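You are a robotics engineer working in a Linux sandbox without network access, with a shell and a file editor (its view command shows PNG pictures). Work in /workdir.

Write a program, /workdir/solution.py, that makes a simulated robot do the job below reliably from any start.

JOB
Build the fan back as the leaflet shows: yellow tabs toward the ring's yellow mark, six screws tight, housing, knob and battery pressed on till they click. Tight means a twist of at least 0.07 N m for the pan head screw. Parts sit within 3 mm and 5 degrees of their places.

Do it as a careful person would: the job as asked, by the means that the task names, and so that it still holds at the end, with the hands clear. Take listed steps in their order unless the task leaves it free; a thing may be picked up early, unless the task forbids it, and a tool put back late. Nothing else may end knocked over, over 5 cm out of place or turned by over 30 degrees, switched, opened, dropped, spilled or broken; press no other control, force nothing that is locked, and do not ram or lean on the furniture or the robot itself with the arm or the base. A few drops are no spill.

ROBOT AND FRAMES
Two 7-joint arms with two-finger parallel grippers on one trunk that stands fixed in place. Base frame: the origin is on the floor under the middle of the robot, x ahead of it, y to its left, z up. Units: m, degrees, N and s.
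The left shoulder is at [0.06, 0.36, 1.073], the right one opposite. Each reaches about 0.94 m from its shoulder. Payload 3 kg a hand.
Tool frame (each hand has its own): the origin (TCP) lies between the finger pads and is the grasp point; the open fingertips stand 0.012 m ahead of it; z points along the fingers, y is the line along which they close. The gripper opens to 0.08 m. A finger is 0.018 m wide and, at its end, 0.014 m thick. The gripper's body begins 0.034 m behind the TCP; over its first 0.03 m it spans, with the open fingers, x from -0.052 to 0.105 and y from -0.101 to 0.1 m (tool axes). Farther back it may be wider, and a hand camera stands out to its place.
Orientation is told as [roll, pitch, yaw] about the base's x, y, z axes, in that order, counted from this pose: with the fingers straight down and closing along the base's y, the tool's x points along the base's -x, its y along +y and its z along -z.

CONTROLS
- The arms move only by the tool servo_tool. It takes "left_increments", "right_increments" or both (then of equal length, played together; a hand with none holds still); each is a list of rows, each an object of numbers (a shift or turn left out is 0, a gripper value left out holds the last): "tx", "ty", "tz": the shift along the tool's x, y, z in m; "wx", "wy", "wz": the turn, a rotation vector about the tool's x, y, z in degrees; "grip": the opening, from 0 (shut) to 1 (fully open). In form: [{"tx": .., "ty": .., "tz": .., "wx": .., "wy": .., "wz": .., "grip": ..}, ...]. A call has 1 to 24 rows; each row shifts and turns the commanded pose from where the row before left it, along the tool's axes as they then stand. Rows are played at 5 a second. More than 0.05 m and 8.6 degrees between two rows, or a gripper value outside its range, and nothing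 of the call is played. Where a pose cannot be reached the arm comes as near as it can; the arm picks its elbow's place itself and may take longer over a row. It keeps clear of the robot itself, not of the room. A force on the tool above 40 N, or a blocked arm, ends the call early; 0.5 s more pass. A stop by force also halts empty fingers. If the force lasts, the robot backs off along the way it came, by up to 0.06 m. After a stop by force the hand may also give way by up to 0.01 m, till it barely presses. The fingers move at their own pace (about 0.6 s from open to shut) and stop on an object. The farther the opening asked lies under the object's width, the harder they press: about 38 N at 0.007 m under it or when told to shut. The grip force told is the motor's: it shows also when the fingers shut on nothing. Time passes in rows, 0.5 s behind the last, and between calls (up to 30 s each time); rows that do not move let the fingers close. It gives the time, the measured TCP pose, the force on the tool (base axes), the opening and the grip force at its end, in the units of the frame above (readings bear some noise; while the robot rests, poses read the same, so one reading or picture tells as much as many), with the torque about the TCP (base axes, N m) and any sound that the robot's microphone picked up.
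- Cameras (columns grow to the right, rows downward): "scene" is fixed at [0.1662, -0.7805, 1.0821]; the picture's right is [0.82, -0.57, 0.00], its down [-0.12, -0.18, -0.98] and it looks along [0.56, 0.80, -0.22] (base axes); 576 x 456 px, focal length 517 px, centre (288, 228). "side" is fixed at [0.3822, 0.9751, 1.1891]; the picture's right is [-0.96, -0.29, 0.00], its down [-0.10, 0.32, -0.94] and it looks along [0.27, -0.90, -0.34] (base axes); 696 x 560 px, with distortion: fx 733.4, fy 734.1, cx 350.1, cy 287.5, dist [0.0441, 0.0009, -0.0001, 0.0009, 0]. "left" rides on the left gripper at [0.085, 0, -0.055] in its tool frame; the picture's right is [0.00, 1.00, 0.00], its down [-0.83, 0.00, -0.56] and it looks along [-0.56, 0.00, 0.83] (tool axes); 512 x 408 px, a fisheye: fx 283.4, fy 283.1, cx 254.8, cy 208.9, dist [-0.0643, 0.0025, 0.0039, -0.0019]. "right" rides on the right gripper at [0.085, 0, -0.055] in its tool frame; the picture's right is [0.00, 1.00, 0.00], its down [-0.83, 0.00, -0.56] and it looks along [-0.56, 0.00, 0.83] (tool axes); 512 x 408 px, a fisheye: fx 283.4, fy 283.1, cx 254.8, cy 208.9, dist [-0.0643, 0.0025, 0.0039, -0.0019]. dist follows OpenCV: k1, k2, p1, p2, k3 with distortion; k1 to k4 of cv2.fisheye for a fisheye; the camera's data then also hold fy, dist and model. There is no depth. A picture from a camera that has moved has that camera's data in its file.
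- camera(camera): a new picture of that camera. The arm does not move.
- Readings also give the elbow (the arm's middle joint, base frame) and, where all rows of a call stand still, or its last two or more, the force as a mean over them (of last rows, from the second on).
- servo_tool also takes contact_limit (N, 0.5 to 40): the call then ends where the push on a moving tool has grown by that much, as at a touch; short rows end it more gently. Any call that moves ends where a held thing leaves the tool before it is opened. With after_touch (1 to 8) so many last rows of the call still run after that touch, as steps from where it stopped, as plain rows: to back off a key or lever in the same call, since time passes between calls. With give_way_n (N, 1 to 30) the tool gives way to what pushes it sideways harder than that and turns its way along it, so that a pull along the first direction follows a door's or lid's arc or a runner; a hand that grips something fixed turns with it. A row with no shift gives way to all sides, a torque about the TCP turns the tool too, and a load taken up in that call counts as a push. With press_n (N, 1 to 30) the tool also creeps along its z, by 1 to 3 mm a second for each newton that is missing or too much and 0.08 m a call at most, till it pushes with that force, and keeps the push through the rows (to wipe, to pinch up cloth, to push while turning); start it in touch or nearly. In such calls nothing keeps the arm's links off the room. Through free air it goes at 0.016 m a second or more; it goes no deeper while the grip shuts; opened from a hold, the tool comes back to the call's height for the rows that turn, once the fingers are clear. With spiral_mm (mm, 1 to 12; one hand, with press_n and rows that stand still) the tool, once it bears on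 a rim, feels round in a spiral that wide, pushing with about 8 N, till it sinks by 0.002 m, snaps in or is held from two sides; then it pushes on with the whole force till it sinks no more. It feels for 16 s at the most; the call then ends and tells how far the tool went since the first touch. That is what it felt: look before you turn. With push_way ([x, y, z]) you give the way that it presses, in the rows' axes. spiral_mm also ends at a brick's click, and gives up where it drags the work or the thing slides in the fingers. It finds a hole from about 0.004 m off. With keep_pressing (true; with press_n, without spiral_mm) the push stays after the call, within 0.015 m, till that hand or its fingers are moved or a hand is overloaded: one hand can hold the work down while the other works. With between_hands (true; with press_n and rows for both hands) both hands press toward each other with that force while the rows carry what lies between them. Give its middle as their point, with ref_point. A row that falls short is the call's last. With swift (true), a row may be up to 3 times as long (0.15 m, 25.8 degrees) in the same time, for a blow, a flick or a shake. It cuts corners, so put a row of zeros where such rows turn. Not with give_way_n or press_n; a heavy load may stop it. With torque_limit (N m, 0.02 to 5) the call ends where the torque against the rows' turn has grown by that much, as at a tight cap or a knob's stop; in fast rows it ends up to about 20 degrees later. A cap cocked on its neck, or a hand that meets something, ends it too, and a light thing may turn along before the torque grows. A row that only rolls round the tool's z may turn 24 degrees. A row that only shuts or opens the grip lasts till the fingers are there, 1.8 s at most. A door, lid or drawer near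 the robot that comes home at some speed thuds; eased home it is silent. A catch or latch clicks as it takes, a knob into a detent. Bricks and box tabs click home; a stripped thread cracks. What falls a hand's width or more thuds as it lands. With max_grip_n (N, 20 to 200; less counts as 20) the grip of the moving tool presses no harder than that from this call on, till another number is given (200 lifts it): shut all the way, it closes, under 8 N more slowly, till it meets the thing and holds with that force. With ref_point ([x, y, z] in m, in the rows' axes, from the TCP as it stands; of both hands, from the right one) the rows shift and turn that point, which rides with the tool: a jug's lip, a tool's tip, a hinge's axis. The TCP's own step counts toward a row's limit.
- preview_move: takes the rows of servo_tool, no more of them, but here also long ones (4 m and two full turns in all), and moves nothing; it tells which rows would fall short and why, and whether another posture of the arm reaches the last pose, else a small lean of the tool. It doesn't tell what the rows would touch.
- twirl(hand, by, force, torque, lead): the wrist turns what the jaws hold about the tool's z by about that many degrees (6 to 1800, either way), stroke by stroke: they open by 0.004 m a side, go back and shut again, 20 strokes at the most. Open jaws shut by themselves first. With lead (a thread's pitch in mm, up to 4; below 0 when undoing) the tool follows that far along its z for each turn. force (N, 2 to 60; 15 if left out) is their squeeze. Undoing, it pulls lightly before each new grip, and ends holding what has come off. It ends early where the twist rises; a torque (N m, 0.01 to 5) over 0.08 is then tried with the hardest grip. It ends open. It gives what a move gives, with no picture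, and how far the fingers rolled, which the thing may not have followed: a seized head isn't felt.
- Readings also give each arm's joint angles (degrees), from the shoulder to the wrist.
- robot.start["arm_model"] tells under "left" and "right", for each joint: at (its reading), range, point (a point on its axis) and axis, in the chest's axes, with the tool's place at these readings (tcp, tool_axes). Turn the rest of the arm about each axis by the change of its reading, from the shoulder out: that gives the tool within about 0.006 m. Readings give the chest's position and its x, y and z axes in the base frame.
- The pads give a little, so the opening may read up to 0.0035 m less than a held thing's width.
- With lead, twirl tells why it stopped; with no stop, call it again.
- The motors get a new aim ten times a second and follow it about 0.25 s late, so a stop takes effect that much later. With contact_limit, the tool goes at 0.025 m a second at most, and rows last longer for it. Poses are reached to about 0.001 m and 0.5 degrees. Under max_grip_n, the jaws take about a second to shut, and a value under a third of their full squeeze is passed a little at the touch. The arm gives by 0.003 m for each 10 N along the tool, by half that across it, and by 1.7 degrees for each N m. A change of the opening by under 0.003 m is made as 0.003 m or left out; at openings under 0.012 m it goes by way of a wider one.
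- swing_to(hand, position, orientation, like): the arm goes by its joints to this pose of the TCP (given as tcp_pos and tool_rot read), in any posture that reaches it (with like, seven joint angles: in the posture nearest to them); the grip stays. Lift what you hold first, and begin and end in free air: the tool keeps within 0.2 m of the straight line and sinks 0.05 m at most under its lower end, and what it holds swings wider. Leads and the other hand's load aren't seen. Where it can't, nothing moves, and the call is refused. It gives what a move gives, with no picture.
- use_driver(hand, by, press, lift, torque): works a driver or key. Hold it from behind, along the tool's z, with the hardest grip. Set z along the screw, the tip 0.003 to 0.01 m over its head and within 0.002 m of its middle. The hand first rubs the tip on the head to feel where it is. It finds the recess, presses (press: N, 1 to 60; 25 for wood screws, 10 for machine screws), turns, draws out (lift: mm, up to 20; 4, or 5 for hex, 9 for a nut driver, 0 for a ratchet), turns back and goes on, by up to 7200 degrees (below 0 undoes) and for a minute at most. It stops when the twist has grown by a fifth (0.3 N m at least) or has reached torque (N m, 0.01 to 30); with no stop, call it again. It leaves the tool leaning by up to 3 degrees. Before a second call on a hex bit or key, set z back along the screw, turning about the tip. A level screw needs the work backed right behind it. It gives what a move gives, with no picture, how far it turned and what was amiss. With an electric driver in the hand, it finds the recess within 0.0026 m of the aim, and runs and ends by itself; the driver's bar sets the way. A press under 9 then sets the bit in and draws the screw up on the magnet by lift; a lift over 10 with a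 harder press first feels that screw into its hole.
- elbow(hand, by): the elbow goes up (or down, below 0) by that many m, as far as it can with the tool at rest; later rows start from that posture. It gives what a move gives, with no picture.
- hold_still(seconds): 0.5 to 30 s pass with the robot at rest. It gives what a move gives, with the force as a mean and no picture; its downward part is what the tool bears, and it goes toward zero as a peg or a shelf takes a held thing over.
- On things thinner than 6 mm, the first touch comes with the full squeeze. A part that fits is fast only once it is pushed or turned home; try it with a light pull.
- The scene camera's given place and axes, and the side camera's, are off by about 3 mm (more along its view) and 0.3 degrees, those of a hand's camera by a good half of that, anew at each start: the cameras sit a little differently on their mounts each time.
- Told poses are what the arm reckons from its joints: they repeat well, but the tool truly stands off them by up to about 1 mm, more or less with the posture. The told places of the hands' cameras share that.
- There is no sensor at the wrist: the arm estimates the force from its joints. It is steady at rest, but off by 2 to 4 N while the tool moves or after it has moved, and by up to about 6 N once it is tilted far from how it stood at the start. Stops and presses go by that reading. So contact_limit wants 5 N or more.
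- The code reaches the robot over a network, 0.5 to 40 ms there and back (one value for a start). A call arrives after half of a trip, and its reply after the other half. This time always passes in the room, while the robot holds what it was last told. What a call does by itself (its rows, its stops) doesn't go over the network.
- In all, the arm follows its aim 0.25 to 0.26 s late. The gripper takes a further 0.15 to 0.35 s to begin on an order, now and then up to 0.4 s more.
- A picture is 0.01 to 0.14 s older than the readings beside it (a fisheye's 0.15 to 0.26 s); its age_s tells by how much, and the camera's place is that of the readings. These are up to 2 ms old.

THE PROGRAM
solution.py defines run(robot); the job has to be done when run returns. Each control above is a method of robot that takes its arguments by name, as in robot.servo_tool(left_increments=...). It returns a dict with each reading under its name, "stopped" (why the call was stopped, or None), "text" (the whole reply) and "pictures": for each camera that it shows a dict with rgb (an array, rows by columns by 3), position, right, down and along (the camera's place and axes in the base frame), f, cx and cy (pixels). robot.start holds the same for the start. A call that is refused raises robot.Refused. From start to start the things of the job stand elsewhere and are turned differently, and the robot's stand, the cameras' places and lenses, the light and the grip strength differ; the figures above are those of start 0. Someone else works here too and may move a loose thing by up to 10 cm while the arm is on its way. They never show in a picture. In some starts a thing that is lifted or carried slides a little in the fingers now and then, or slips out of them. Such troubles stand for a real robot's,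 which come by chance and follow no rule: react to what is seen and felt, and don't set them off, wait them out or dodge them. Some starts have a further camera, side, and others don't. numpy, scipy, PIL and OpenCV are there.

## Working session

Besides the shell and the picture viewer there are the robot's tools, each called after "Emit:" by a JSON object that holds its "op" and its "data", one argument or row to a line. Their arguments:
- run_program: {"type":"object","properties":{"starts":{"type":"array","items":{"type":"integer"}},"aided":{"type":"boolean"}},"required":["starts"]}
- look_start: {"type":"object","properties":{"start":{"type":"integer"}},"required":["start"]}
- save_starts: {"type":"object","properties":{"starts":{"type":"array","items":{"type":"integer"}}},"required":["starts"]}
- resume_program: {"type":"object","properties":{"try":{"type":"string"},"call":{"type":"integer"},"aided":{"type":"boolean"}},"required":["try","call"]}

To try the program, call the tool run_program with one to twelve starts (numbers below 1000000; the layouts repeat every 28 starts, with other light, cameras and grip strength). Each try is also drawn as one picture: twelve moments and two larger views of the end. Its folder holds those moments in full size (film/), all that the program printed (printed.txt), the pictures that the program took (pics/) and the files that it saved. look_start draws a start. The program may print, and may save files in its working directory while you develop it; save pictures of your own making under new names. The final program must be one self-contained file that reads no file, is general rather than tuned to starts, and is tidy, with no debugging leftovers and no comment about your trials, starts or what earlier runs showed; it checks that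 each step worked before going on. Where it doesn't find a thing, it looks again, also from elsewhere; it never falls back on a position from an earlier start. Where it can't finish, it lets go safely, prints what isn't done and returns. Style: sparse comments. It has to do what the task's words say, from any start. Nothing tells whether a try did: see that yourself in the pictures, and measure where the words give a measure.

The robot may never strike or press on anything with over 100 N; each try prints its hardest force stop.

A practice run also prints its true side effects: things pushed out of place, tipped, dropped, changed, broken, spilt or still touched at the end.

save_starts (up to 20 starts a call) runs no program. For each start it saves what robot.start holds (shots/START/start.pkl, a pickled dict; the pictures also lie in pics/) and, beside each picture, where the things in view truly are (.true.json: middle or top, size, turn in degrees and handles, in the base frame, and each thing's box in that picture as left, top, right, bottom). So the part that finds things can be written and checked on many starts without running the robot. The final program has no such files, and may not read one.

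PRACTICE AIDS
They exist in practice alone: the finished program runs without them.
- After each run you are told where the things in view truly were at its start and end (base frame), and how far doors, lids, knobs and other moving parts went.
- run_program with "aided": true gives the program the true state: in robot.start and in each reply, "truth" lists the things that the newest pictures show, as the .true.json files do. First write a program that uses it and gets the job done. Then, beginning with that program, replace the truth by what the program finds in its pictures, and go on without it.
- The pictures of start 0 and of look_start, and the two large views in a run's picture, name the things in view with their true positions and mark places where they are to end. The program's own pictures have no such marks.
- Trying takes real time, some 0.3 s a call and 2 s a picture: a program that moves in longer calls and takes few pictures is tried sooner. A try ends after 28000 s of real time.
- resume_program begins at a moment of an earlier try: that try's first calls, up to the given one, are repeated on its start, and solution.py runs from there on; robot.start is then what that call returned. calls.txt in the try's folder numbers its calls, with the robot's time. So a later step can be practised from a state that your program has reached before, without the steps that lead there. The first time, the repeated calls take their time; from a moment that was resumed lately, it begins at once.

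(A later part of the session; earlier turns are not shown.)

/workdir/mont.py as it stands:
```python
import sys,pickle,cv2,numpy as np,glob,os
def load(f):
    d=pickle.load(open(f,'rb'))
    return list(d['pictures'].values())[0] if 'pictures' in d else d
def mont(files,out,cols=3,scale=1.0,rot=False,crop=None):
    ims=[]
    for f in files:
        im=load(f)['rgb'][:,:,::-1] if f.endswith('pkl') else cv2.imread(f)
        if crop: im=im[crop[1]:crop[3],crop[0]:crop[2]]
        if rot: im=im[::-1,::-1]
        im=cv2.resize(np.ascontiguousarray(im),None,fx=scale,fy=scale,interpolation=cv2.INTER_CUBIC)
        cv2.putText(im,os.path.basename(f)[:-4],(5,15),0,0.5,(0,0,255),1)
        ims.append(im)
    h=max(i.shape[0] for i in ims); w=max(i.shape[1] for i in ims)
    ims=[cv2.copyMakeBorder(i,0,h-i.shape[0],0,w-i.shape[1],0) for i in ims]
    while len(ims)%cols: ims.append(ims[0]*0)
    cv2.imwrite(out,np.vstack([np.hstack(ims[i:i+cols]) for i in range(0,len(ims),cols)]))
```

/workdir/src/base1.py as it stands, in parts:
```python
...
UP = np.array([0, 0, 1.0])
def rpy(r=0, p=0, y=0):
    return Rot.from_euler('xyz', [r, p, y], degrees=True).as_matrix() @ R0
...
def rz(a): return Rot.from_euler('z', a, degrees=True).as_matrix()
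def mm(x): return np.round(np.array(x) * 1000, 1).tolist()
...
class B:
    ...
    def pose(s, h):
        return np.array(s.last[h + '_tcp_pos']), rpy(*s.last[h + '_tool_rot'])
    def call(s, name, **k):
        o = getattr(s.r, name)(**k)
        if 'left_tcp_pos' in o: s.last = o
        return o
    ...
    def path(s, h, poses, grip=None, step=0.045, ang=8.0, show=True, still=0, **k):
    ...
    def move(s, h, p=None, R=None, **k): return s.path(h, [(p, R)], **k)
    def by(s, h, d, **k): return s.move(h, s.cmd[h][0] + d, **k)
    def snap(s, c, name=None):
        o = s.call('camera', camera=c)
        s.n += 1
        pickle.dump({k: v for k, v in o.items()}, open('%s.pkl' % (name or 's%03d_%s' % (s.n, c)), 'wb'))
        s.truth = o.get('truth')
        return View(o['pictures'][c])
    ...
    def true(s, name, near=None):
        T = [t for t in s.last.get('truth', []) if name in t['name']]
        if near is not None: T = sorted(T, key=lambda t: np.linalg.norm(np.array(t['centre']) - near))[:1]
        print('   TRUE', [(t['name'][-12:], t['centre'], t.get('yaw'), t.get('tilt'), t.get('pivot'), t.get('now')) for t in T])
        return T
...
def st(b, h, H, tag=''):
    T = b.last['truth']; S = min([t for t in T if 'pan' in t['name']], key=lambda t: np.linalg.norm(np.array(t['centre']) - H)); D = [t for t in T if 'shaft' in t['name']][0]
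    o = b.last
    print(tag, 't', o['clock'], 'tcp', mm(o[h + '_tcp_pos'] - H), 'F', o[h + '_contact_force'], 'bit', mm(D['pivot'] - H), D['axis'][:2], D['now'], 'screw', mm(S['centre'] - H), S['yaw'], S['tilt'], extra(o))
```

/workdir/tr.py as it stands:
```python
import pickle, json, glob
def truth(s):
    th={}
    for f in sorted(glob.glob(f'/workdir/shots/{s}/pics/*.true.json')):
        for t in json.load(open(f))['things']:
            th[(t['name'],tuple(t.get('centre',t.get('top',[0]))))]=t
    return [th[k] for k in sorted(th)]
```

Emit:
{"op": "resume_program", "data": {
  "try": "015_start17",
  "call": 118,
  "aided": true
}}

```text
start 17: the program ran to its end; ended at 253 s after 42 calls; force stops 0; side effects: none; picture: runs/016_start17/film.png
truly, at the start (base frame, m): domed wire guard middle [0.524, 0.42, 0.787], turned 9.0 degrees; short carry handle middle [0.63, -0.156, 0.773], turned -131.0 degrees; pan head screw middle [0.601, -0.239, 0.754], turned 30.0 degrees; pan head screw middle [0.488, -0.253, 0.754], turned -35.0 degrees; pan head screw middle [0.461, -0.345, 0.754], turned -91.0 degrees; pan head screw middle [0.74, -0.038, 0.753], turned 5.0 degrees; pan head screw middle [0.728, -0.139, 0.754], turned -19.0 degrees; pan head screw middle [0.398, -0.286, 0.753], turned -108.0 degrees; control housing middle [0.566, -0.35, 0.766], turned -106.0 degrees; ribbed speed knob middle [0.373, -0.328, 0.758], turned 162.0 degrees; small battery middle [0.439, -0.162, 0.772], turned 81.0 degrees; electric cross screwdriver middle [0.679, -0.283, 0.909], turned -90.0 degrees; cross screwdriver middle [0.68, -0.366, 0.851], turned -90.0 degrees; way bar (green end pushed in: it drives in; red: o middle [0.674, -0.283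, 0.858], slid to 0.005 (shut -0.005, open 0.005); rim ring middle [0.555, 0.05, 0.778], turned -90.0 degrees; electric cross screwdriver shaft middle [0.68, -0.283, 0.805], turned to -0.0 degrees (shut 0.0, open 360.0)
truly, at the end (base frame, m): domed wire guard middle [0.556, 0.051, 0.822], turned -90.0 degrees; short carry handle middle [0.63, -0.156, 0.773], turned -131.0 degrees; pan head screw middle [0.601, -0.239, 0.754], turned 30.0 degrees; pan head screw middle [0.488, -0.253, 0.754], turned -35.0 degrees; pan head screw middle [0.461, -0.345, 0.754], turned -91.0 degrees; pan head screw middle [0.74, -0.038, 0.753], turned 5.0 degrees; pan head screw middle [0.728, -0.139, 0.754], turned -19.0 degrees; pan head screw middle [0.464, -0.041, 0.792], turned -160.0 degrees; control housing middle [0.556, 0.038, 0.86], turned -90.0 degrees; ribbed speed knob middle [0.556, 0.075, 0.876], turned -108.0 degrees; small battery middle [0.556, 0.017, 0.889], turned -90.0 degrees; electric cross screwdriver middle [0.679, -0.283, 0.909], turned -90.0 degrees; way bar (green end pushed in: it drives in; red: o middle [0.674, -0.283, 0.858], slid to 0.005 (shut -0.005, open 0.005); cross screwdriver middle [0.68, -0.366, 0.851], turned -90.0 degrees; electric cross screwdriver shaft middle [0.68, -0.283, 0.805], turned to -0.0 degrees (shut 0.0, open 360.0); rim ring middle [0.556, 0.051, 0.778], turned -90.0 degrees
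truly, parts that move: way bar (green end pushed in: it drives in; red: o slides from -5 (shut) to 5 (open) mm: 5 at the start, 5 to 5 on the way, 5 at the end; electric cross screwdriver shaft turns from 0 (shut) to 360 (open) degrees: -0 at the start, -0 to -0 on the way, -0 at the end
1] F [-0.7, 4.6, 0.8] T [-0.62, -0.18, -0.16] w 64.5 t 186.3 the right tool went since the first touch: [0.0006, 0.0002, -0.0013] / heard: snap / stopped in row 5 (right hand): it sank and bears again, or is held from two sides; the commanded pose is now the measured one
   TRUE [('trol housing', [0.556, 0.035, 0.86], -90.0, 0, None, None)]
   TRUE [('trol housing', [0.557, 0.035, 0.86], -90.0, 0, None, None)]
 r at [374.1, -327.2, 763.2] err [1.1, 0.8, -1.8] [0.6, -0.1, 0.1] F [1.5, 0.5, 0.0] T [-0.03, -0.02, 0.09] w 40.5 t 197.4 
 r at [373.6, -327.4, 763.1] err [0.6, 0.6, -1.9] [0.6, -0.1, 0.1] F [0.9, 0.5, -0.2] T [0.0, 0.01, 0.05] w 23.2 t 198.5 
   TRUE [('d speed knob', [0.557, 0.07, 0.91], -108.0, 0, None, None)]
touch r at [557.7, 71.3, 888.4] err [0.7, 0.3, 24.4] [0.1, -0.5, 90.1] F [0.0, 1.0, 0.7] T [-0.1, -0.13, 0.0] w 23.0 t 210.3 stopped in row 12 (right hand): TOUCH
   TRUE [('d speed knob', [0.558, 0.071, 0.884], -108.0, 1, None, None)]
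spiral r at [556.1, 75.6, 879.7] err [-1.6, 4.3, -8.7] [-0.1, -0.4, 89.9] F [0.5, 1.5, 3.4] T [-0.32, 0.21, 0.02] w 23.2 t 218.6 the right tool went since the first touch: [-0.0013, 0.0034, -0.0018] / heard: snap / stopped in row 5 (right hand): it sank and bears again, or is held from two sides; the commanded pose is now the measured one
   TRUE [('d speed knob', [0.556, 0.076, 0.876], -108.0, 0, None, None)]
   TRUE [('d speed knob', [0.556, 0.076, 0.876], -108.0, 0, None, None)]
 r at [439.5, -162.0, 785.4] err [0.5, 0.0, 0.4] [-0.1, 0.2, 81.3] F [0.9, 1.2, 0.0] T [-0.05, -0.04, 0.1] w 64.2 t 228.4 
 r at [439.3, -162.2, 785.4] err [0.3, -0.2, 0.4] [-0.1, 0.2, 81.3] F [0.2, 0.1, 1.0] T [-0.14, -0.06, 0.06] w 51.0 t 230.0 
   TRUE [('mall battery', [0.557, 0.015, 0.921], -90.0, 0, None, None)]
touch r at [556.6, 13.8, 909.0] err [-0.4, -0.2, 25.0] [0.0, -0.1, -90.0] F [1.0, 1.2, -1.1] T [-0.12, 0.01, 0.11] w 51.0 t 245.0 stopped in row 11 (right hand): TOUCH
   TRUE [('mall battery', [0.557, 0.014, 0.896], -90.0, 0, None, None)]
spiral r at [556.2, 16.9, 902.3] err [-0.4, 3.1, -6.7] [-0.1, 0.2, -90.1] F [0.7, 1.7, 1.5] T [-0.18, -0.09, 0.11] w 51.0 t 249.2 the right tool went since the first touch: [-0.0005, 0.0029, -0.0065] / heard: snap / stopped in row 5 (right hand): it sank and bears again, or is held from two sides; the commanded pose is now the measured one
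   TRUE [('mall battery', [0.556, 0.017, 0.889], -90.0, 0, None, None)]
   TRUE [('mall battery', [0.556, 0.017, 0.889], -90.0, 0, None, None)]
```

```bash
cd /workdir
head -5 runs/016_start17/printed.txt | cut -c1-300; sed -n '/^def run/,$p' runs/011_start17/solution.py; cut -c1-260 runs/011_start17/printed.txt; sed -n '/^def run/,$p' runs/010_start17/solution.py
```

```text
   TRUE [('trol housing', [0.556, 0.034, 0.893], -90.0, 0, None, None)]
touch r at [556.0, 13.9, 882.9] err [0.0, -0.1, 17.9] [0.1, -14.9, -0.2] F [0.0, 1.6, 1.2] T [-0.04, -0.2, 0.09] w 64.3 t 177.1 stopped in row 13 (right hand): TOUCH
   TRUE [('trol housing', [0.556, 0.035, 0.861], -90.0, 0, None, None)]
spiral r at [556.5, 14.3, 881.3] err [0.5, 0.4, -1.6] [0.2, -14.9, 0.1] F [-0.7, 4.6, 0.8] T [-0.62, -0.18, -0.16] w 64.5 t 186.3 the right tool went since the first touch: [0.0006, 0.0002, -0.0013] / heard: snap / stopped in row 5 (right hand): it sank and bears again, or is held from two sides; th
   TRUE [('trol housing', [0.556, 0.035, 0.86], -90.0, 0, None, None)]
def run(robot):
    b = B(robot); h = 'right'; l = 'left'
    H = np.array([.464, -.042, .801])
    b.by(h, UP * .2, show=False)
    R = rpy(0, -35, 0); D = np.array([.679, -.283, .955])
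    b.move(h, D - R[:, 2] * .08, R, grip=1, show=False)
    b.move(h, D, step=0.02, contact_limit=8)
    b.move(h, grip=0); p, Q = b.pose(h); tip = Q.T @ ([.68, -.283, .756] - p); print(mm(tip))
    b.by(h, UP * .1, step=.02, show=False, still=2); b.snap(h, 'a')
    R = rpy(0, -35, 40)
    b.move(h, H + UP * .08 - R @ tip, R, show=False)
    b.move(h, H + UP * .005 - R @ tip, step=.02, still=2); b.snap(h, 'b'); b.snap('scene'); b.snap('side')
    st(b, h, H)
    b.by(h, [0, 0, -.005], show=False); st(b, h, H)
    for i in range(16):
        b.by(h, [0, 0, -.001], show=False); st(b, h, H, i); print('    T', b.last['right_wrist_torque'])
    for i in range(3):
        b.call('hold_still', seconds=1); st(b, h, H, 'hold'); print('    T', b.last['right_wrist_torque'])
    b.by(h, [0, 0, .03], show=False, step=.005, still=2); st(b, h, H, 'up'); b.snap(h, 'c')
 r at [678.5, -282.1, 954.6] err [-0.5, 0.9, -0.4] [0.2, -35.0, 0.1] F [1.0, 1.7, 1.7] T [-0.18, 0.13, -0.1] w 80.0 t 148.6 
 r at [678.5, -282.4, 954.5] err [-0.5, 0.6, -0.5] [0.2, -35.0, 0.1] F [1.1, 1.6, 1.6] T [-0.16, 0.12, -0.08] w 41.9 t 150.5 
[112.6, -1.2, 163.5]
 r at [461.9, -42.2, 1004.5] err [-0.2, -0.1, 0.0] [-0.1, -35.0, 40.3] F [2.2, 1.9, -2.8] T [-0.11, 0.11, 0.05] w 41.9 t 156.3 
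 t 156.3 tcp [-2.1, -0.2, 203.5] F [2.2, 1.9, -2.8] bit [-1.0, 1.0, 5.0] [-0.01, 0.0] -0.0 screw [0.0, 0.0, -9.0] -160.0 0 
 t 157.1 tcp [-1.8, -0.2, 198.8] F [1.4, 2.9, -3.4] bit [0.0, 0.0, 0.0] [-0.01, 0.0] -0.0 screw [0.0, 0.0, -9.0] -160.0 0 
0 t 157.8 tcp [-2.2, -0.9, 197.8] F [0.8, 2.3, -3.3] bit [-1.0, 0.0, -1.0] [-0.01, 0.0] -0.0 screw [0.0, 0.0, -9.0] -160.0 0 
    T [-0.09, 0.0, 0.0]
1 t 158.6 tcp [-2.0, -0.6, 197.1] F [1.2, 2.3, -3.3] bit [0.0, 0.0, -2.0] [-0.01, 0.0] -0.0 screw [0.0, 0.0, -9.0] -160.0 0 
    T [-0.14, 0.04, 0.01]
2 t 159.3 tcp [-2.0, -0.4, 196.6] F [0.7, 0.7, -0.2] bit [0.0, 0.0, -2.0] [-0.01, 0.0] -0.0 screw [0.0, 0.0, -9.0] -160.0 0 
    T [-0.3, 0.02, 0.04]
3 t 160.0 tcp [-2.2, -0.2, 196.6] F [1.0, 0.9, 2.6] bit [0.0, 0.0, -2.0] [-0.01, 0.0] 0.0 screw [0.0, 0.0, -9.0] -160.0 0 
    T [-0.26, -0.06, 0.06]
4 t 160.8 tcp [-2.2, -0.2, 196.6] F [1.1, 1.1, 4.9] bit [0.0, 0.0, -2.0] [-0.01, 0.0] -63.9 screw [0.0, 0.0, -9.0] 136.0 0 
    T [-0.25, -0.1, 0.06]
5 t 161.5 tcp [-2.4, -0.1, 196.2] F [1.1, 0.8, 7.0] bit [0.0, 0.0, -3.0] [-0.01, 0.0] -289.7 screw [0.0, 0.0, -10.0] -88.0 0 
    T [-0.32, -0.1, 0.07]
6 t 162.2 tcp [-2.4, 0.0, 195.5] F [1.0, 0.3, 7.9] bit [0.0, 0.0, -3.0] [-0.01, 0.0] -573.5 screw [0.0, 0.0, -10.0] -10.0 0 
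    T [-0.36, -0.11, 0.06]
7 t 162.9 tcp [-2.7, 0.1, 195.2] F [1.8, 0.9, 8.6] bit [0.0, 0.0, -4.0] [-0.01, 0.0] -900.1 screw [0.0, 0.0, -11.0] 27.0 0 
    T [-0.15, -0.26, 0.09]
8 t 163.7 tcp [-2.5, -0.1, 193.9] F [1.3, 1.2, 6.7] bit [0.0, 0.0, -5.0] [-0.01, 0.0] -1108.9 screw [0.0, 0.0, -11.0] -172.0 0 
    T [-0.21, -0.28, 0.0]
9 t 164.4 tcp [-3.1, -0.3, 193.0] F [2.5, 2.5, 6.5] bit [0.0, 0.0, -6.0] [-0.01, 0.0] -1434.3 screw [0.0, 0.0, -12.0] -137.0 0 
    T [0.1, -0.62, 0.02]
10 t 165.1 tcp [-3.1, 0.1, 192.1] F [0.9, 0.4, 9.1] bit [0.0, 0.0, -6.0] [-0.01, 0.0] -1810.7 screw [0.0, 0.0, -12.0] -153.0 0 
    T [-0.4, -0.31, 0.0]
11 t 165.8 tcp [-2.5, 0.4, 191.7] F [1.5, 2.4, 8.3] bit [0.0, 0.0, -7.0] [-0.01, 0.0] -2225.6 screw [0.0, 0.0, -13.0] 160.0 0 
    T [0.06, -0.55, 0.05]
12 t 166.6 tcp [-3.3, 0.1, 191.7] F [0.7, 2.7, 12.6] bit [0.0, 0.0, -7.0] [-0.02, 0.0] -2501.1 screw [0.0, 0.0, -13.0] -114.0 0 heard: click
    T [-0.18, -0.48, 0.45]
13 t 167.3 tcp [-3.2, 0.3, 191.7] F [0.8, 2.2, 15.0] bit [0.0, 0.0, -7.0] [-0.02, 0.0] -2501.1 screw [0.0, 0.0, -13.0] -113.0 0 
    T [-0.13, -0.61, 0.55]
14 t 168.0 tcp [-3.2, 0.7, 191.5] F [0.4, 1.2, 18.7] bit [0.0, 0.0, -7.0] [-0.01, 0.01] -2501.1 screw [0.0, 0.0, -13.0] -113.0 0 
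    T [-0.33, -0.45, 0.6]
15 t 168.7 tcp [-3.7, 0.6, 191.5] F [-0.1, 0.2, 23.4] bit [0.0, 0.0, -7.0] [-0.02, 0.0] -2501.1 screw [0.0, 0.0, -13.0] -113.0 0 
    T [-0.53, -0.33, 0.62]
hold t 170.3 tcp [-3.8, 0.7, 191.6] F [-0.4, 0.2, 23.3] bit [0.0, 0.0, -7.0] [-0.02, 0.0] -2501.1 screw [0.0, 0.0, -13.0] -113.0 0 
    T [-0.53, -0.33, 0.63]
hold t 171.8 tcp [-3.9, 0.7, 191.5] F [1.2, 2.1, 20.7] bit [0.0, 0.0, -7.0] [-0.02, 0.0] -2501.1 screw [0.0, 0.0, -13.0] -113.0 0 
    T [-0.07, -0.66, 0.59]
hold t 173.3 tcp [-3.9, 0.7, 191.5] F [1.2, 2.1, 20.6] bit [0.0, 0.0, -7.0] [-0.02, 0.0] -2501.0 screw [0.0, 0.0, -13.0] -113.0 0 
    T [-0.08, -0.67, 0.59]
up t 175.4 tcp [-2.7, 0.0, 210.9] F [0.5, 5.1, -7.7] bit [-2.0, 2.0, 12.0] [0.0, -0.01] -2501.0 screw [-3.0, 2.0, 6.0] -113.0 4 
def run(robot):
    b = B(robot); h = 'right'; l = 'left'
    H = np.array([.51, -.215, .78]); C = np.array([.555, .05, .789]); G = np.array([.524, .42, .75])
    b.by(h, UP * .15, show=False); b.move(h, [.5, -.25, .98], rpy(), grip=1, show=False)
    b.move(l, [0.5, 0.3, 1.0], rpy(0, 0, 0), show=False)
    b.move(l, [0.33, 0.42, .95], rpy(0, -30, 0), show=False)
    b.move(l, [0.33, 0.42, .83], rpy(0, -45, 0), still=2, show=False); b.snap(l, 'gside')
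    b.move(l, [0.36, 0.42, .95], rpy(0, -20, 0), show=False)
    v = b.look(l, G + UP * .07, .2, rpy(0, 15, 0), 'gtop')
    T = [dark(v, G + rz(9) @ [-.07, s * .045, .07], .008) for s in (1, -1)]
    yaw = np.degrees(np.arctan2(*(T[0] - T[1])[1::-1])) - 90; G2 = (T[0] + T[1]) / 2 - rz(yaw) @ [-.07, 0, .07]; print(yaw, mm(G2), mm(np.linalg.norm(T[0] - T[1])))
    b.move(l, G + UP * .11, rpy(0, 0, yaw), grip=.7, show=False)
    b.move(l, G + UP * .06, step=.003, contact_limit=6)
    b.by(l, UP * .001, show=False); b.move(l, grip=0); z = b.pose(l)[0][2] - .75
    b.by(l, UP * .1, step=.02, still=2); b.snap(l, 'gheld')
    b.move(l, C + UP * (z + .05), rpy(0, 0, -90), show=False)
    b.move(l, C + UP * (z + .01), step=.02, still=2); b.snap(l, 'gover'); b.true('guard')
    b.move(l, C + UP * (z - .005), step=.002, contact_limit=6); print('z', z)
    b.move(l, grip=.7); b.true('guard')
    b.by(l, UP * .1, show=False)
    b.look(l, C, .22, rpy(0, 20, -60), 'on1')
    b.move(l, [.45, .35, 1.0], rpy(0, 0, -60), show=False)
    S = C + [-.0919, -.0919, .0015]
    R = rpy(0, 0, 45); off = R @ [-.003, 0, .012]
    b.move(h, H + UP * .04 - off, R, grip=.25, show=False)
    b.move(h, H - UP * .0065 - off, step=.01); b.move(h, grip=0); p, Q = b.pose(h); tip = Q.T @ (H - UP * .018 - p); print('tip', mm(tip))
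    b.by(h, UP * .02, step=.005, show=False); b.by(h, UP * .1, show=False)
    b.move(h, S + UP * .09 - R @ tip, show=False)
    b.move(h, S + UP * .012 - R @ tip, step=.01, contact_limit=8, still=2); v = b.snap(h, 'above'); print(mm(dark(v, S, .004) - S))
    b.move(h, S - UP * .008 - R @ tip, step=.001, contact_limit=5); p, Q = b.pose(h); print('tip', mm(p + Q @ tip - S)); b.true('pan', S)
    o = b.call('servo_tool', right_increments=[{'tz': 0.}] * 5, press_n=5, spiral_mm=3); b.say(h, 'spiral'); b.cmd[h] = b.pose(h); p, Q = b.pose(h); print('tip', mm(p + Q @ tip - S)); b.true('pan', S)
    b.snap(h, 'in')
    b.move(h, grip=.2, show=False); b.true('pan', S)
    b.by(h, UP * .03, step=.01, still=2, show=False); b.snap(h, 'out'); b.true('pan', S); b.true('guard'); b.true('rim')
```

```bash
cd /workdir; python3 -c "
import tr,numpy as np
for s in range(28):
    T=tr.truth(s); ring=[t for t in T if t['name']=='rim ring'][0]['centre']
    out=[]
    for t in T:
        n=t['name']
        k={'control housing':'H','domed wire guard':'G','electric cross screwdriver':'D','pan head screw':'s','ribbed speed knob':'K','short carry handle':'A','small battery':'B'}.get(n)
        if not k: continue
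        c=t['centre']; dr=np.hypot(c[0]-.06,c[1]+.36); dl=np.hypot(c[0]-.06,c[1]-.36)
        out.append('%s%d%s'%(k,round(dr*100),'/%d'%round(dl*100) if dl<.88 and dr>.75 else ''))
    print(s,ring[:2],' '.join(out))
"
```

```text
0 [0.755, 0.1] H72 G107/75 D83 s63 s61 s60 s65 s69 s74 K58 A84 B61
1 [0.755, 0.05] H73 G105/72 D82 s62 s56 s54 s56 s62 s75 K75 A86 B56
2 [0.605, 0.1] H54 G99/55 D68 s42 s44 s58 s61 s60 K50 A70 B41
3 [0.755, 0.0] H72 G96/67 D82 s51 s62 s56 s56 s65 s72 K60 A87 B58
4 [0.805, 0.1] H76 G107/75 D88 s62 s66 s67 s65 s73 s77 K58 A87 B65
5 [0.605, 0.1] H57 G96/53 D68 s41 s48 s44 s63 s65 s81/84 K50 A76/86 B41
6 [0.705, 0.1] H68 G104/66 D78 s58 s57 s54 s61 s65 s73 K73 A77/86 B53
7 [0.805, 0.1] H69 G107/72 D88 s59 s68 s61 s61 s68 s77 K64 A88 B67
8 [0.455, 0.05] H42 G89/41 D52 s25 s25 s27 s33 s32 s60 K30 A52 B33
9 [0.705, 0.0] H64 G94/64 D77 s53 s57 s76 s84 s87 K50 A86 B53
10 [0.805, 0.1] H74 G110/78 s61 s64 s60 s65 s66 s79 K70 A84 B67
11 [0.655, 0.15] H64 G110/65 D74 s52 s56 s55 s57 s63 K63 A76/83 B48
12 [0.755, 0.05] H72 G106/74 D82 s54 s59 s68 s86 K63 A58 B56
13 [0.755, 0.1] H72 G110/75 D83 s56 s54 s61 s63 K63 A88 B59
14 [0.555, 0.05] H52 G94/52 D62 s40 s39 s43 s43 s58 s66 K55 A63 B36
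15 [0.605, 0.2] H58 G109/59 D71 s40 s48 s54 s56 s76/75 s83/80 K58 A69 B50
16 [0.705, 0.1] H61 G106/69 D78 s46 s50 s49 s57 s66 s72 K77/83 A90 B58
17 [0.555, 0.05] H51 G91/47 D62 s35 s40 s44 s55 s70 s75/79 K31 A61 B43
18 [0.655, 0.0] H60 G100/64 D72 s44 s42 s42 s47 s45 s81 K85 A69 B51
19 [0.705, 0.1] H67 G101/64 D78 s53 s59 s73 s77/83 s86 K49 A77/88 B54
20 [0.655, -0.05] H61 G88/60 D72 s43 s42 s43 s44 s77 K50 A68 B48
21 [0.605, 0.1] H57 G96/59 D68 s39 s49 s49 s49 s63 s74 K47 A67 B44
22 [0.705, 0.0] H68 G93/60 s47 s49 s53 s55 s63 s70 K50 A77 B58
23 [0.605, 0.1] H59 G104/60 D68 s48 s47 s51 s52 s70 s75/86 K41 A67 B59
24 [0.655, -0.05] H65 G87/65 D72 s44 s47 s51 s56 s57 s65 K40 A75 B53
25 [0.755, 0.0] H72 G101/69 s58 s59 s69 s70 s72 s78 K79 A59 B85
26 [0.655, 0.1] H64 G104/60 D73 s50 s49 s51 s55 s53 s57 K55 A73 B45
27 [0.755, 0.05] H69 G113/79 s52 s57 s65 s75 s74 s82 K85 A60 B54
```

```bash
cd /workdir; cat src/cam.py src/base1.py > solution.py; cat >> solution.py <<'E'
def run(robot):
    b = B(robot); h = 'right'; l = 'left'
    H = np.array([.464, -.042, .801])
    b.by(h, UP * .2, show=False)
    R = rpy(0, -45, 0); D = np.array([.679, -.283, .945])
    b.move(h, D - R[:, 2] * .08, R, grip=1, show=False, still=2); b.snap(h, 'pre')
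    b.move(h, D, step=0.02, contact_limit=8)
    b.move(h, grip=0); p, Q = b.pose(h); tip = Q.T @ ([.68, -.283, .756] - p); print(mm(tip))
    b.by(h, UP * .1, step=.02, show=False, still=2); b.snap(h, 'a')
    R = rpy(0, -45, 30)
    b.move(h, np.array([.45,-.3,.87]) - R @ tip, R, show=False, still=2); b.snap(h, 'mat'); st(b, h, H)
    b.move(h, H + UP * .08 - R @ tip, R, show=False)
    b.move(h, H + UP * .012 - R @ tip, step=.02, still=2); b.snap(h, 'b')
    st(b, h, H)
    for k, d in enumerate([(0, .0035), (.003, 0), (0, -.0025), (-.002, 0), (0, .0015), (.001, 0)]):
        T = H + [*d, 0]
        b.move(h, T + UP * .005 - R @ tip, step=.005, show=False); st(b, h, H, 'OFF %s' % (d,))
        b.move(h, T - UP * .012 - R @ tip, step=.001, contact_limit=5, show=False); st(b, h, H, ' touch')
        b.call('servo_tool', right_increments=[{'tz': 0.}] * 3, press_n=10, push_way=list(R.T @ -UP)); st(b, h, H, ' press'); b.cmd[h] = b.pose(h)
        b.move(h, b.cmd[h][0] + UP * .012, R, step=.005, show=False)
E
```

```text
(no output)
```

Emit:
{"op": "resume_program", "data": {
  "try": "010_start17",
  "call": 101,
  "aided": true
}}

```text
start 17: the program ran to its end; ended at 190 s after 36 calls; force stops 0; side effects: fb drivers power is still touched; picture: runs/017_start17/film.png
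truly, at the start (base frame, m): domed wire guard middle [0.524, 0.42, 0.787], turned 9.0 degrees; short carry handle middle [0.63, -0.156, 0.773], turned -131.0 degrees; pan head screw middle [0.601, -0.239, 0.754], turned 30.0 degrees; pan head screw middle [0.488, -0.253, 0.754], turned -35.0 degrees; pan head screw middle [0.461, -0.345, 0.754], turned -91.0 degrees; pan head screw middle [0.74, -0.038, 0.753], turned 5.0 degrees; pan head screw middle [0.728, -0.139, 0.754], turned -19.0 degrees; pan head screw middle [0.398, -0.286, 0.753], turned -108.0 degrees; control housing middle [0.566, -0.35, 0.766], turned -106.0 degrees; ribbed speed knob middle [0.373, -0.328, 0.758], turned 162.0 degrees; small battery middle [0.439, -0.162, 0.772], turned 81.0 degrees; electric cross screwdriver middle [0.679, -0.283, 0.909], turned -90.0 degrees; cross screwdriver middle [0.68, -0.366, 0.851], turned -90.0 degrees; way bar (green end pushed in: it drives in; red: o middle [0.674, -0.283, 0.858], slid to 0.005 (shut -0.005, open 0.005); rim ring middle [0.555, 0.05, 0.778], turned -90.0 degrees; electric cross screwdriver shaft middle [0.68, -0.283, 0.805], turned to -0.0 degrees (shut 0.0, open 360.0)
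truly, at the end (base frame, m): domed wire guard middle [0.554, 0.049, 0.822], turned -90.0 degrees; short carry handle middle [0.63, -0.156, 0.773], turned -131.0 degrees; pan head screw middle [0.601, -0.239, 0.754], turned 30.0 degrees; pan head screw middle [0.488, -0.253, 0.754], turned -35.0 degrees; pan head screw middle [0.461, -0.345, 0.754], turned -91.0 degrees; pan head screw middle [0.74, -0.038, 0.753], turned 5.0 degrees; pan head screw middle [0.728, -0.139, 0.754], turned -19.0 degrees; pan head screw middle [0.462, -0.042, 0.79], turned 32.0 degrees; control housing middle [0.566, -0.35, 0.766], turned -106.0 degrees; ribbed speed knob middle [0.373, -0.328, 0.758], turned 162.0 degrees; small battery middle [0.439, -0.162, 0.772], turned 81.0 degrees; electric cross screwdriver middle [0.465, -0.04, 0.962], turned -60.0 degrees; way bar (green end pushed in: it drives in; red: o middle [0.46, -0.042, 0.911], slid to 0.005 (shut -0.005, open 0.005); electric cross screwdriver shaft middle [0.464, -0.04, 0.858], turned to -965.4 degrees (shut 0.0, open 360.0); rim ring middle [0.554, 0.05, 0.778], turned -90.0 degrees; cross screwdriver middle [0.68, -0.366, 0.851], turned -90.0 degrees
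truly, parts that move: way bar (green end pushed in: it drives in; red: o slides from -5 (shut) to 5 (open) mm: 5 at the start, 5 to 5 on the way, 5 at the end; electric cross screwdriver shaft turns from 0 (shut) to 360 (open) degrees: -0 at the start, -965.4 to -0 on the way, -965.4 at the end
] bit [-2.0, 0.0, -3.0] [0.02, 0.0] -209.4 screw [-2.0, 0.0, -9.0] 5.0 0 
OFF (0, -0.0025) t 170.1 tcp [-0.2, -1.8, 191.9] F [1.4, 3.6, -0.9] bit [0.0, -1.0, 3.0] [0.01, 0.0] -306.7 screw [-2.0, 0.0, -10.0] -93.0 0 
 r at [463.4, -44.4, 989.7] err [0.5, -0.2, 11.4] [0.1, -45.0, 29.6] F [0.4, 3.6, 0.2] T [-0.33, 0.03, -0.13] w 41.9 t 171.6 stopped in row 5 (right hand): TOUCH
 touch t 171.6 tcp [-0.6, -2.4, 188.7] F [0.4, 3.6, 0.2] bit [-1.0, -2.0, -1.0] [0.01, 0.0] -306.7 screw [-2.0, 0.0, -10.0] -93.0 0 stopped in row 5 (right hand): TOUCH
 press t 172.9 tcp [-1.0, -2.1, 187.0] F [0.5, 3.7, -0.5] bit [-1.0, -1.0, -2.0] [0.01, 0.0] -452.7 screw [-2.0, -1.0, -10.0] 136.0 0 
OFF (-0.002, 0) t 175.0 tcp [-3.0, 0.1, 193.9] F [1.1, 3.2, -2.9] bit [-3.0, 0.0, 4.0] [0.01, 0.0] -452.7 screw [-2.0, -1.0, -10.0] 136.0 0 
 r at [461.7, -41.8, 987.9] err [0.8, -0.1, 9.6] [-0.2, -44.9, 30.3] F [1.1, 1.1, -1.7] T [-0.04, 0.05, 0.05] w 41.9 t 177.5 stopped in row 10 (right hand): TOUCH
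 touch t 177.5 tcp [-2.3, 0.2, 186.9] F [1.1, 1.1, -1.7] bit [-2.0, 0.0, -2.0] [0.01, 0.01] -452.7 screw [-2.0, -1.0, -10.0] 136.0 0 stopped in row 10 (right hand): TOUCH
 press t 178.6 tcp [-2.3, 0.2, 186.3] F [1.4, 0.0, 4.8] bit [-2.0, 0.0, -3.0] [0.0, 0.01] -568.0 screw [-2.0, -1.0, -10.0] 21.0 0 
OFF (0, 0.0015) t 180.4 tcp [-1.9, 1.1, 191.9] F [0.9, 2.4, -2.7] bit [-2.0, 1.0, 3.0] [0.01, 0.0] -651.2 screw [-2.0, -1.0, -10.0] -50.0 0 
 r at [462.2, -40.5, 987.6] err [-0.7, -0.3, 9.3] [-0.6, -44.7, 30.6] F [0.7, 1.9, -1.4] T [-0.12, 0.04, -0.09] w 41.9 t 182.6 stopped in row 8 (right hand): TOUCH
 touch t 182.6 tcp [-1.8, 1.5, 186.6] F [0.7, 1.9, -1.4] bit [-2.0, 0.0, -3.0] [0.01, 0.01] -651.2 screw [-2.0, 0.0, -10.0] -50.0 0 stopped in row 8 (right hand): TOUCH
 press t 183.7 tcp [-2.0, 1.4, 186.1] F [0.6, 0.1, 6.4] bit [-2.0, 0.0, -3.0] [0.01, 0.01] -728.9 screw [-2.0, 0.0, -10.0] -127.0 0 
OFF (0.001, 0) t 185.5 tcp [0.3, 1.1, 192.8] F [0.4, 3.3, -3.7] bit [0.0, 3.0, 4.0] [0.01, -0.01] -783.6 screw [-2.0, 0.0, -10.0] -171.0 0 
 r at [463.8, -40.3, 989.2] err [-0.1, 1.4, 10.9] [0.9, -45.1, 29.1] F [0.3, 3.0, -2.9] T [-0.13, -0.22, -0.18] w 41.9 t 187.5 stopped in row 7 (right hand): TOUCH
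 touch t 187.5 tcp [-0.2, 1.7, 188.2] F [0.3, 3.0, -2.9] bit [-1.0, 4.0, -1.0] [0.01, -0.01] -783.6 screw [-2.0, 0.0, -10.0] -171.0 0 stopped in row 7 (right hand): TOUCH
 press t 188.6 tcp [0.1, 0.0, 185.5] F [1.4, 0.3, 1.5] bit [-2.0, 0.0, -4.0] [0.02, 0.01] -933.2 screw [-2.0, 0.0, -11.0] 60.0 0
```

```bash
cd /workdir; grep -v "^ r at" runs/017_start17/printed.txt | cut -c1-250; python3 -c "
from mont import *
mont(['runs/017_start17/%s.pkl'%s for s in ['pre','a','mat','b']],'v/a.png',cols=2,scale=1.7,rot=True)"
```

```text
[133.3, -0.8, 134.4]
 t 155.3 tcp [-15.2, -257.5, 258.1] F [0.6, 3.0, -1.4] bit [-14.0, -258.0, 69.0] [0.0, 0.01] 0.0 screw [276.0, 4.0, -48.0] 5.0 80 
 t 158.9 tcp [-1.6, 0.5, 201.2] F [1.4, 2.5, -0.3] bit [-1.0, 1.0, 12.0] [0.0, 0.0] 0.0 screw [0.0, 0.0, -9.0] -160.0 0 
OFF (0, 0.0035) t 159.9 tcp [-1.4, 4.0, 195.0] F [1.4, 2.4, -0.2] bit [0.0, 4.0, 6.0] [0.0, 0.0] 0.0 screw [0.0, 0.0, -9.0] -160.0 0 
 touch t 161.8 tcp [-1.9, 3.8, 188.7] F [1.1, 2.5, -0.6] bit [-2.0, 4.0, -1.0] [0.01, 0.0] 0.0 screw [0.0, 0.0, -9.0] -160.0 0 stopped in row 7 (right hand): TOUCH
 press t 162.9 tcp [-0.3, 4.0, 188.0] F [3.3, 2.2, 1.3] bit [3.0, 3.0, -1.0] [-0.01, 0.01] -71.5 screw [0.0, -1.0, -9.0] 134.0 0 
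OFF (0.003, 0) t 165.0 tcp [0.4, 0.4, 192.8] F [1.4, 1.9, -1.7] bit [-1.0, 2.0, 3.0] [0.02, 0.0] -81.3 screw [-2.0, 0.0, -9.0] 134.0 0 
 touch t 167.1 tcp [0.4, -0.6, 187.1] F [0.3, 3.1, -2.2] bit [-2.0, 1.0, -2.0] [0.02, 0.0] -81.3 screw [-2.0, 0.0, -9.0] 133.0 0 stopped in row 8 (right hand): TOUCH
 press t 168.2 tcp [0.0, 0.1, 185.9] F [0.2, 2.4, 8.1] bit [-2.0, 0.0, -3.0] [0.02, 0.0] -209.4 screw [-2.0, 0.0, -9.0] 5.0 0 
OFF (0, -0.0025) t 170.1 tcp [-0.2, -1.8, 191.9] F [1.4, 3.6, -0.9] bit [0.0, -1.0, 3.0] [0.01, 0.0] -306.7 screw [-2.0, 0.0, -10.0] -93.0 0 
 touch t 171.6 tcp [-0.6, -2.4, 188.7] F [0.4, 3.6, 0.2] bit [-1.0, -2.0, -1.0] [0.01, 0.0] -306.7 screw [-2.0, 0.0, -10.0] -93.0 0 stopped in row 5 (right hand): TOUCH
 press t 172.9 tcp [-1.0, -2.1, 187.0] F [0.5, 3.7, -0.5] bit [-1.0, -1.0, -2.0] [0.01, 0.0] -452.7 screw [-2.0, -1.0, -10.0] 136.0 0 
OFF (-0.002, 0) t 175.0 tcp [-3.0, 0.1, 193.9] F [1.1, 3.2, -2.9] bit [-3.0, 0.0, 4.0] [0.01, 0.0] -452.7 screw [-2.0, -1.0, -10.0] 136.0 0 
 touch t 177.5 tcp [-2.3, 0.2, 186.9] F [1.1, 1.1, -1.7] bit [-2.0, 0.0, -2.0] [0.01, 0.01] -452.7 screw [-2.0, -1.0, -10.0] 136.0 0 stopped in row 10 (right hand): TOUCH
 press t 178.6 tcp [-2.3, 0.2, 186.3] F [1.4, 0.0, 4.8] bit [-2.0, 0.0, -3.0] [0.0, 0.01] -568.0 screw [-2.0, -1.0, -10.0] 21.0 0 
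OFF (0, 0.0015) t 180.4 tcp [-1.9, 1.1, 191.9] F [0.9, 2.4, -2.7] bit [-2.0, 1.0, 3.0] [0.01, 0.0] -651.2 screw [-2.0, -1.0, -10.0] -50.0 0 
 touch t 182.6 tcp [-1.8, 1.5, 186.6] F [0.7, 1.9, -1.4] bit [-2.0, 0.0, -3.0] [0.01, 0.01] -651.2 screw [-2.0, 0.0, -10.0] -50.0 0 stopped in row 8 (right hand): TOUCH
 press t 183.7 tcp [-2.0, 1.4, 186.1] F [0.6, 0.1, 6.4] bit [-2.0, 0.0, -3.0] [0.01, 0.01] -728.9 screw [-2.0, 0.0, -10.0] -127.0 0 
OFF (0.001, 0) t 185.5 tcp [0.3, 1.1, 192.8] F [0.4, 3.3, -3.7] bit [0.0, 3.0, 4.0] [0.01, -0.01] -783.6 screw [-2.0, 0.0, -10.0] -171.0 0 
 touch t 187.5 tcp [-0.2, 1.7, 188.2] F [0.3, 3.0, -2.9] bit [-1.0, 4.0, -1.0] [0.01, -0.01] -783.6 screw [-2.0, 0.0, -10.0] -171.0 0 stopped in row 7 (right hand): TOUCH
 press t 188.6 tcp [0.1, 0.0, 185.5] F [1.4, 0.3, 1.5] bit [-2.0, 0.0, -4.0] [0.02, 0.01] -933.2 screw [-2.0, 0.0, -11.0] 60.0 0 
```

View /workdir/v/a.png

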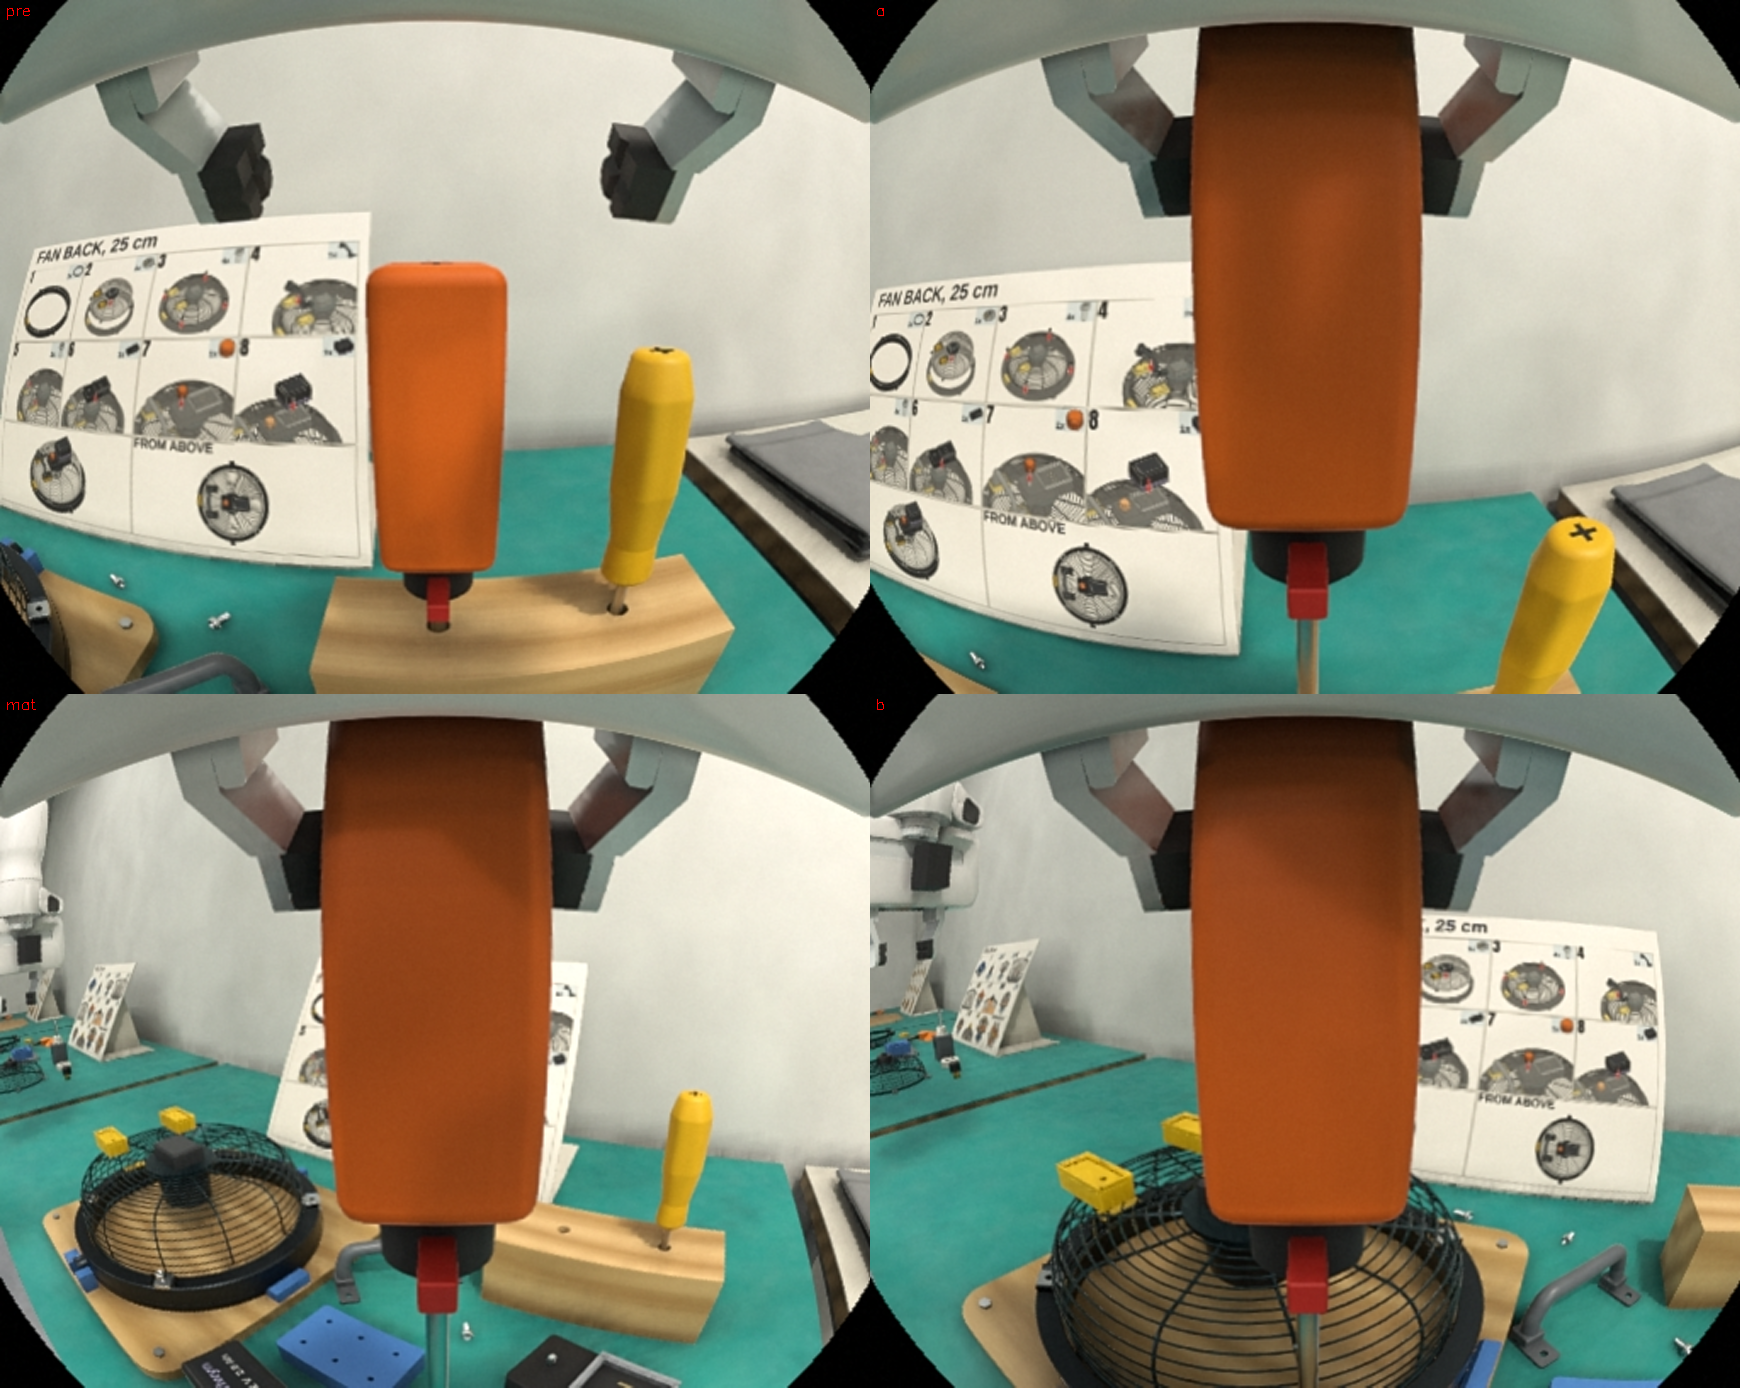

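```bash
cd /workdir; tail -1 runs/017_start17/calls.txt; cat src/cam.py src/base1.py > solution.py; cat >> solution.py <<'E'
def run(robot):
    b = B(robot); h = 'right'; l = 'left'
    H = np.array([.462, -.042, .799]); tip = np.array([.1333, -.0008, .1344]); R = rpy(0, -45, 30)
    b.move(h, H + UP * .005 - R @ tip, R, step=.005, show=False); st(b, h, H)
    b.move(h, H - UP * .012 - R @ tip, step=.001, contact_limit=5, show=False); st(b, h, H, ' touch')
    for i in range(8):
        o = b.call('servo_tool', right_increments=[{'tz': 0.}] * 8, press_n=14, push_way=list(R.T @ -UP)); st(b, h, H, ' press'); b.cmd[h] = b.pose(h); print(o['right_wrist_torque'])
        if 'click' in o['text']: break
    for i in range(5):
        b.move(h, None, rz(1) @ b.cmd[h][1], show=False); st(b, h, H, ' untw'); print(b.last['right_wrist_torque'])
    b.by(h, UP * .012, step=.003, show=False); st(b, h, H, ' up'); print(b.last['right_wrist_torque'])
    b.by(h, UP * .06, show=False)
    R = rpy(0, -45, 0); D = np.array([.68, -.283, .82])
    b.move(h, D + UP * .04 - R @ tip, R, show=False)
    b.move(h, D + UP * .005 - R @ tip, R, show=False, step=.01); st(b, h, D)
    b.move(h, D - UP * .068 - R @ tip, R, step=.004, contact_limit=6); st(b, h, D)
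    b.move(h, grip=1, show=False); b.by(h, -R[:, 2] * .08, show=False); b.move(h, [.45, -.35, 1.05], show=False)
    C = np.array([.554, .049, .785])
    for k in range(2):
        b.move(l, C + UP * .13, rpy(0, 0, -90 + 180 * k), grip=.7, still=2); b.snap(l); C[:2] = b.true('guard')[0]['centre'][:2]; b.true('rim')
        b.move(l, C + UP * .06, step=.004, contact_limit=6)
        b.by(l, UP * .001, show=False); b.move(l, grip=0)
        b.by(l, UP * .035, step=.01, still=2); b.snap(l, 'up%d' % k); b.true('guard'); b.true('rim')
        b.path(l, [(None, rpy(0, 0, 0)), ([.555, .05, b.cmd[l][0][2]], rpy(0, 0, 90 - 180 * k))], still=2); b.snap(l, 'turned%d' % k); b.true('guard'); b.true('rim'); print(b.last['left_joint angles'])
        b.by(l, -UP * .045, step=.003, contact_limit=8); b.true('guard'); b.true('rim')
        b.move(l, grip=.7, show=False); b.by(l, UP * .06, still=2, show=False); b.snap(l); b.true('guard'); b.true('rim')
E
```

```text
137 189.7 s servo_tool
```

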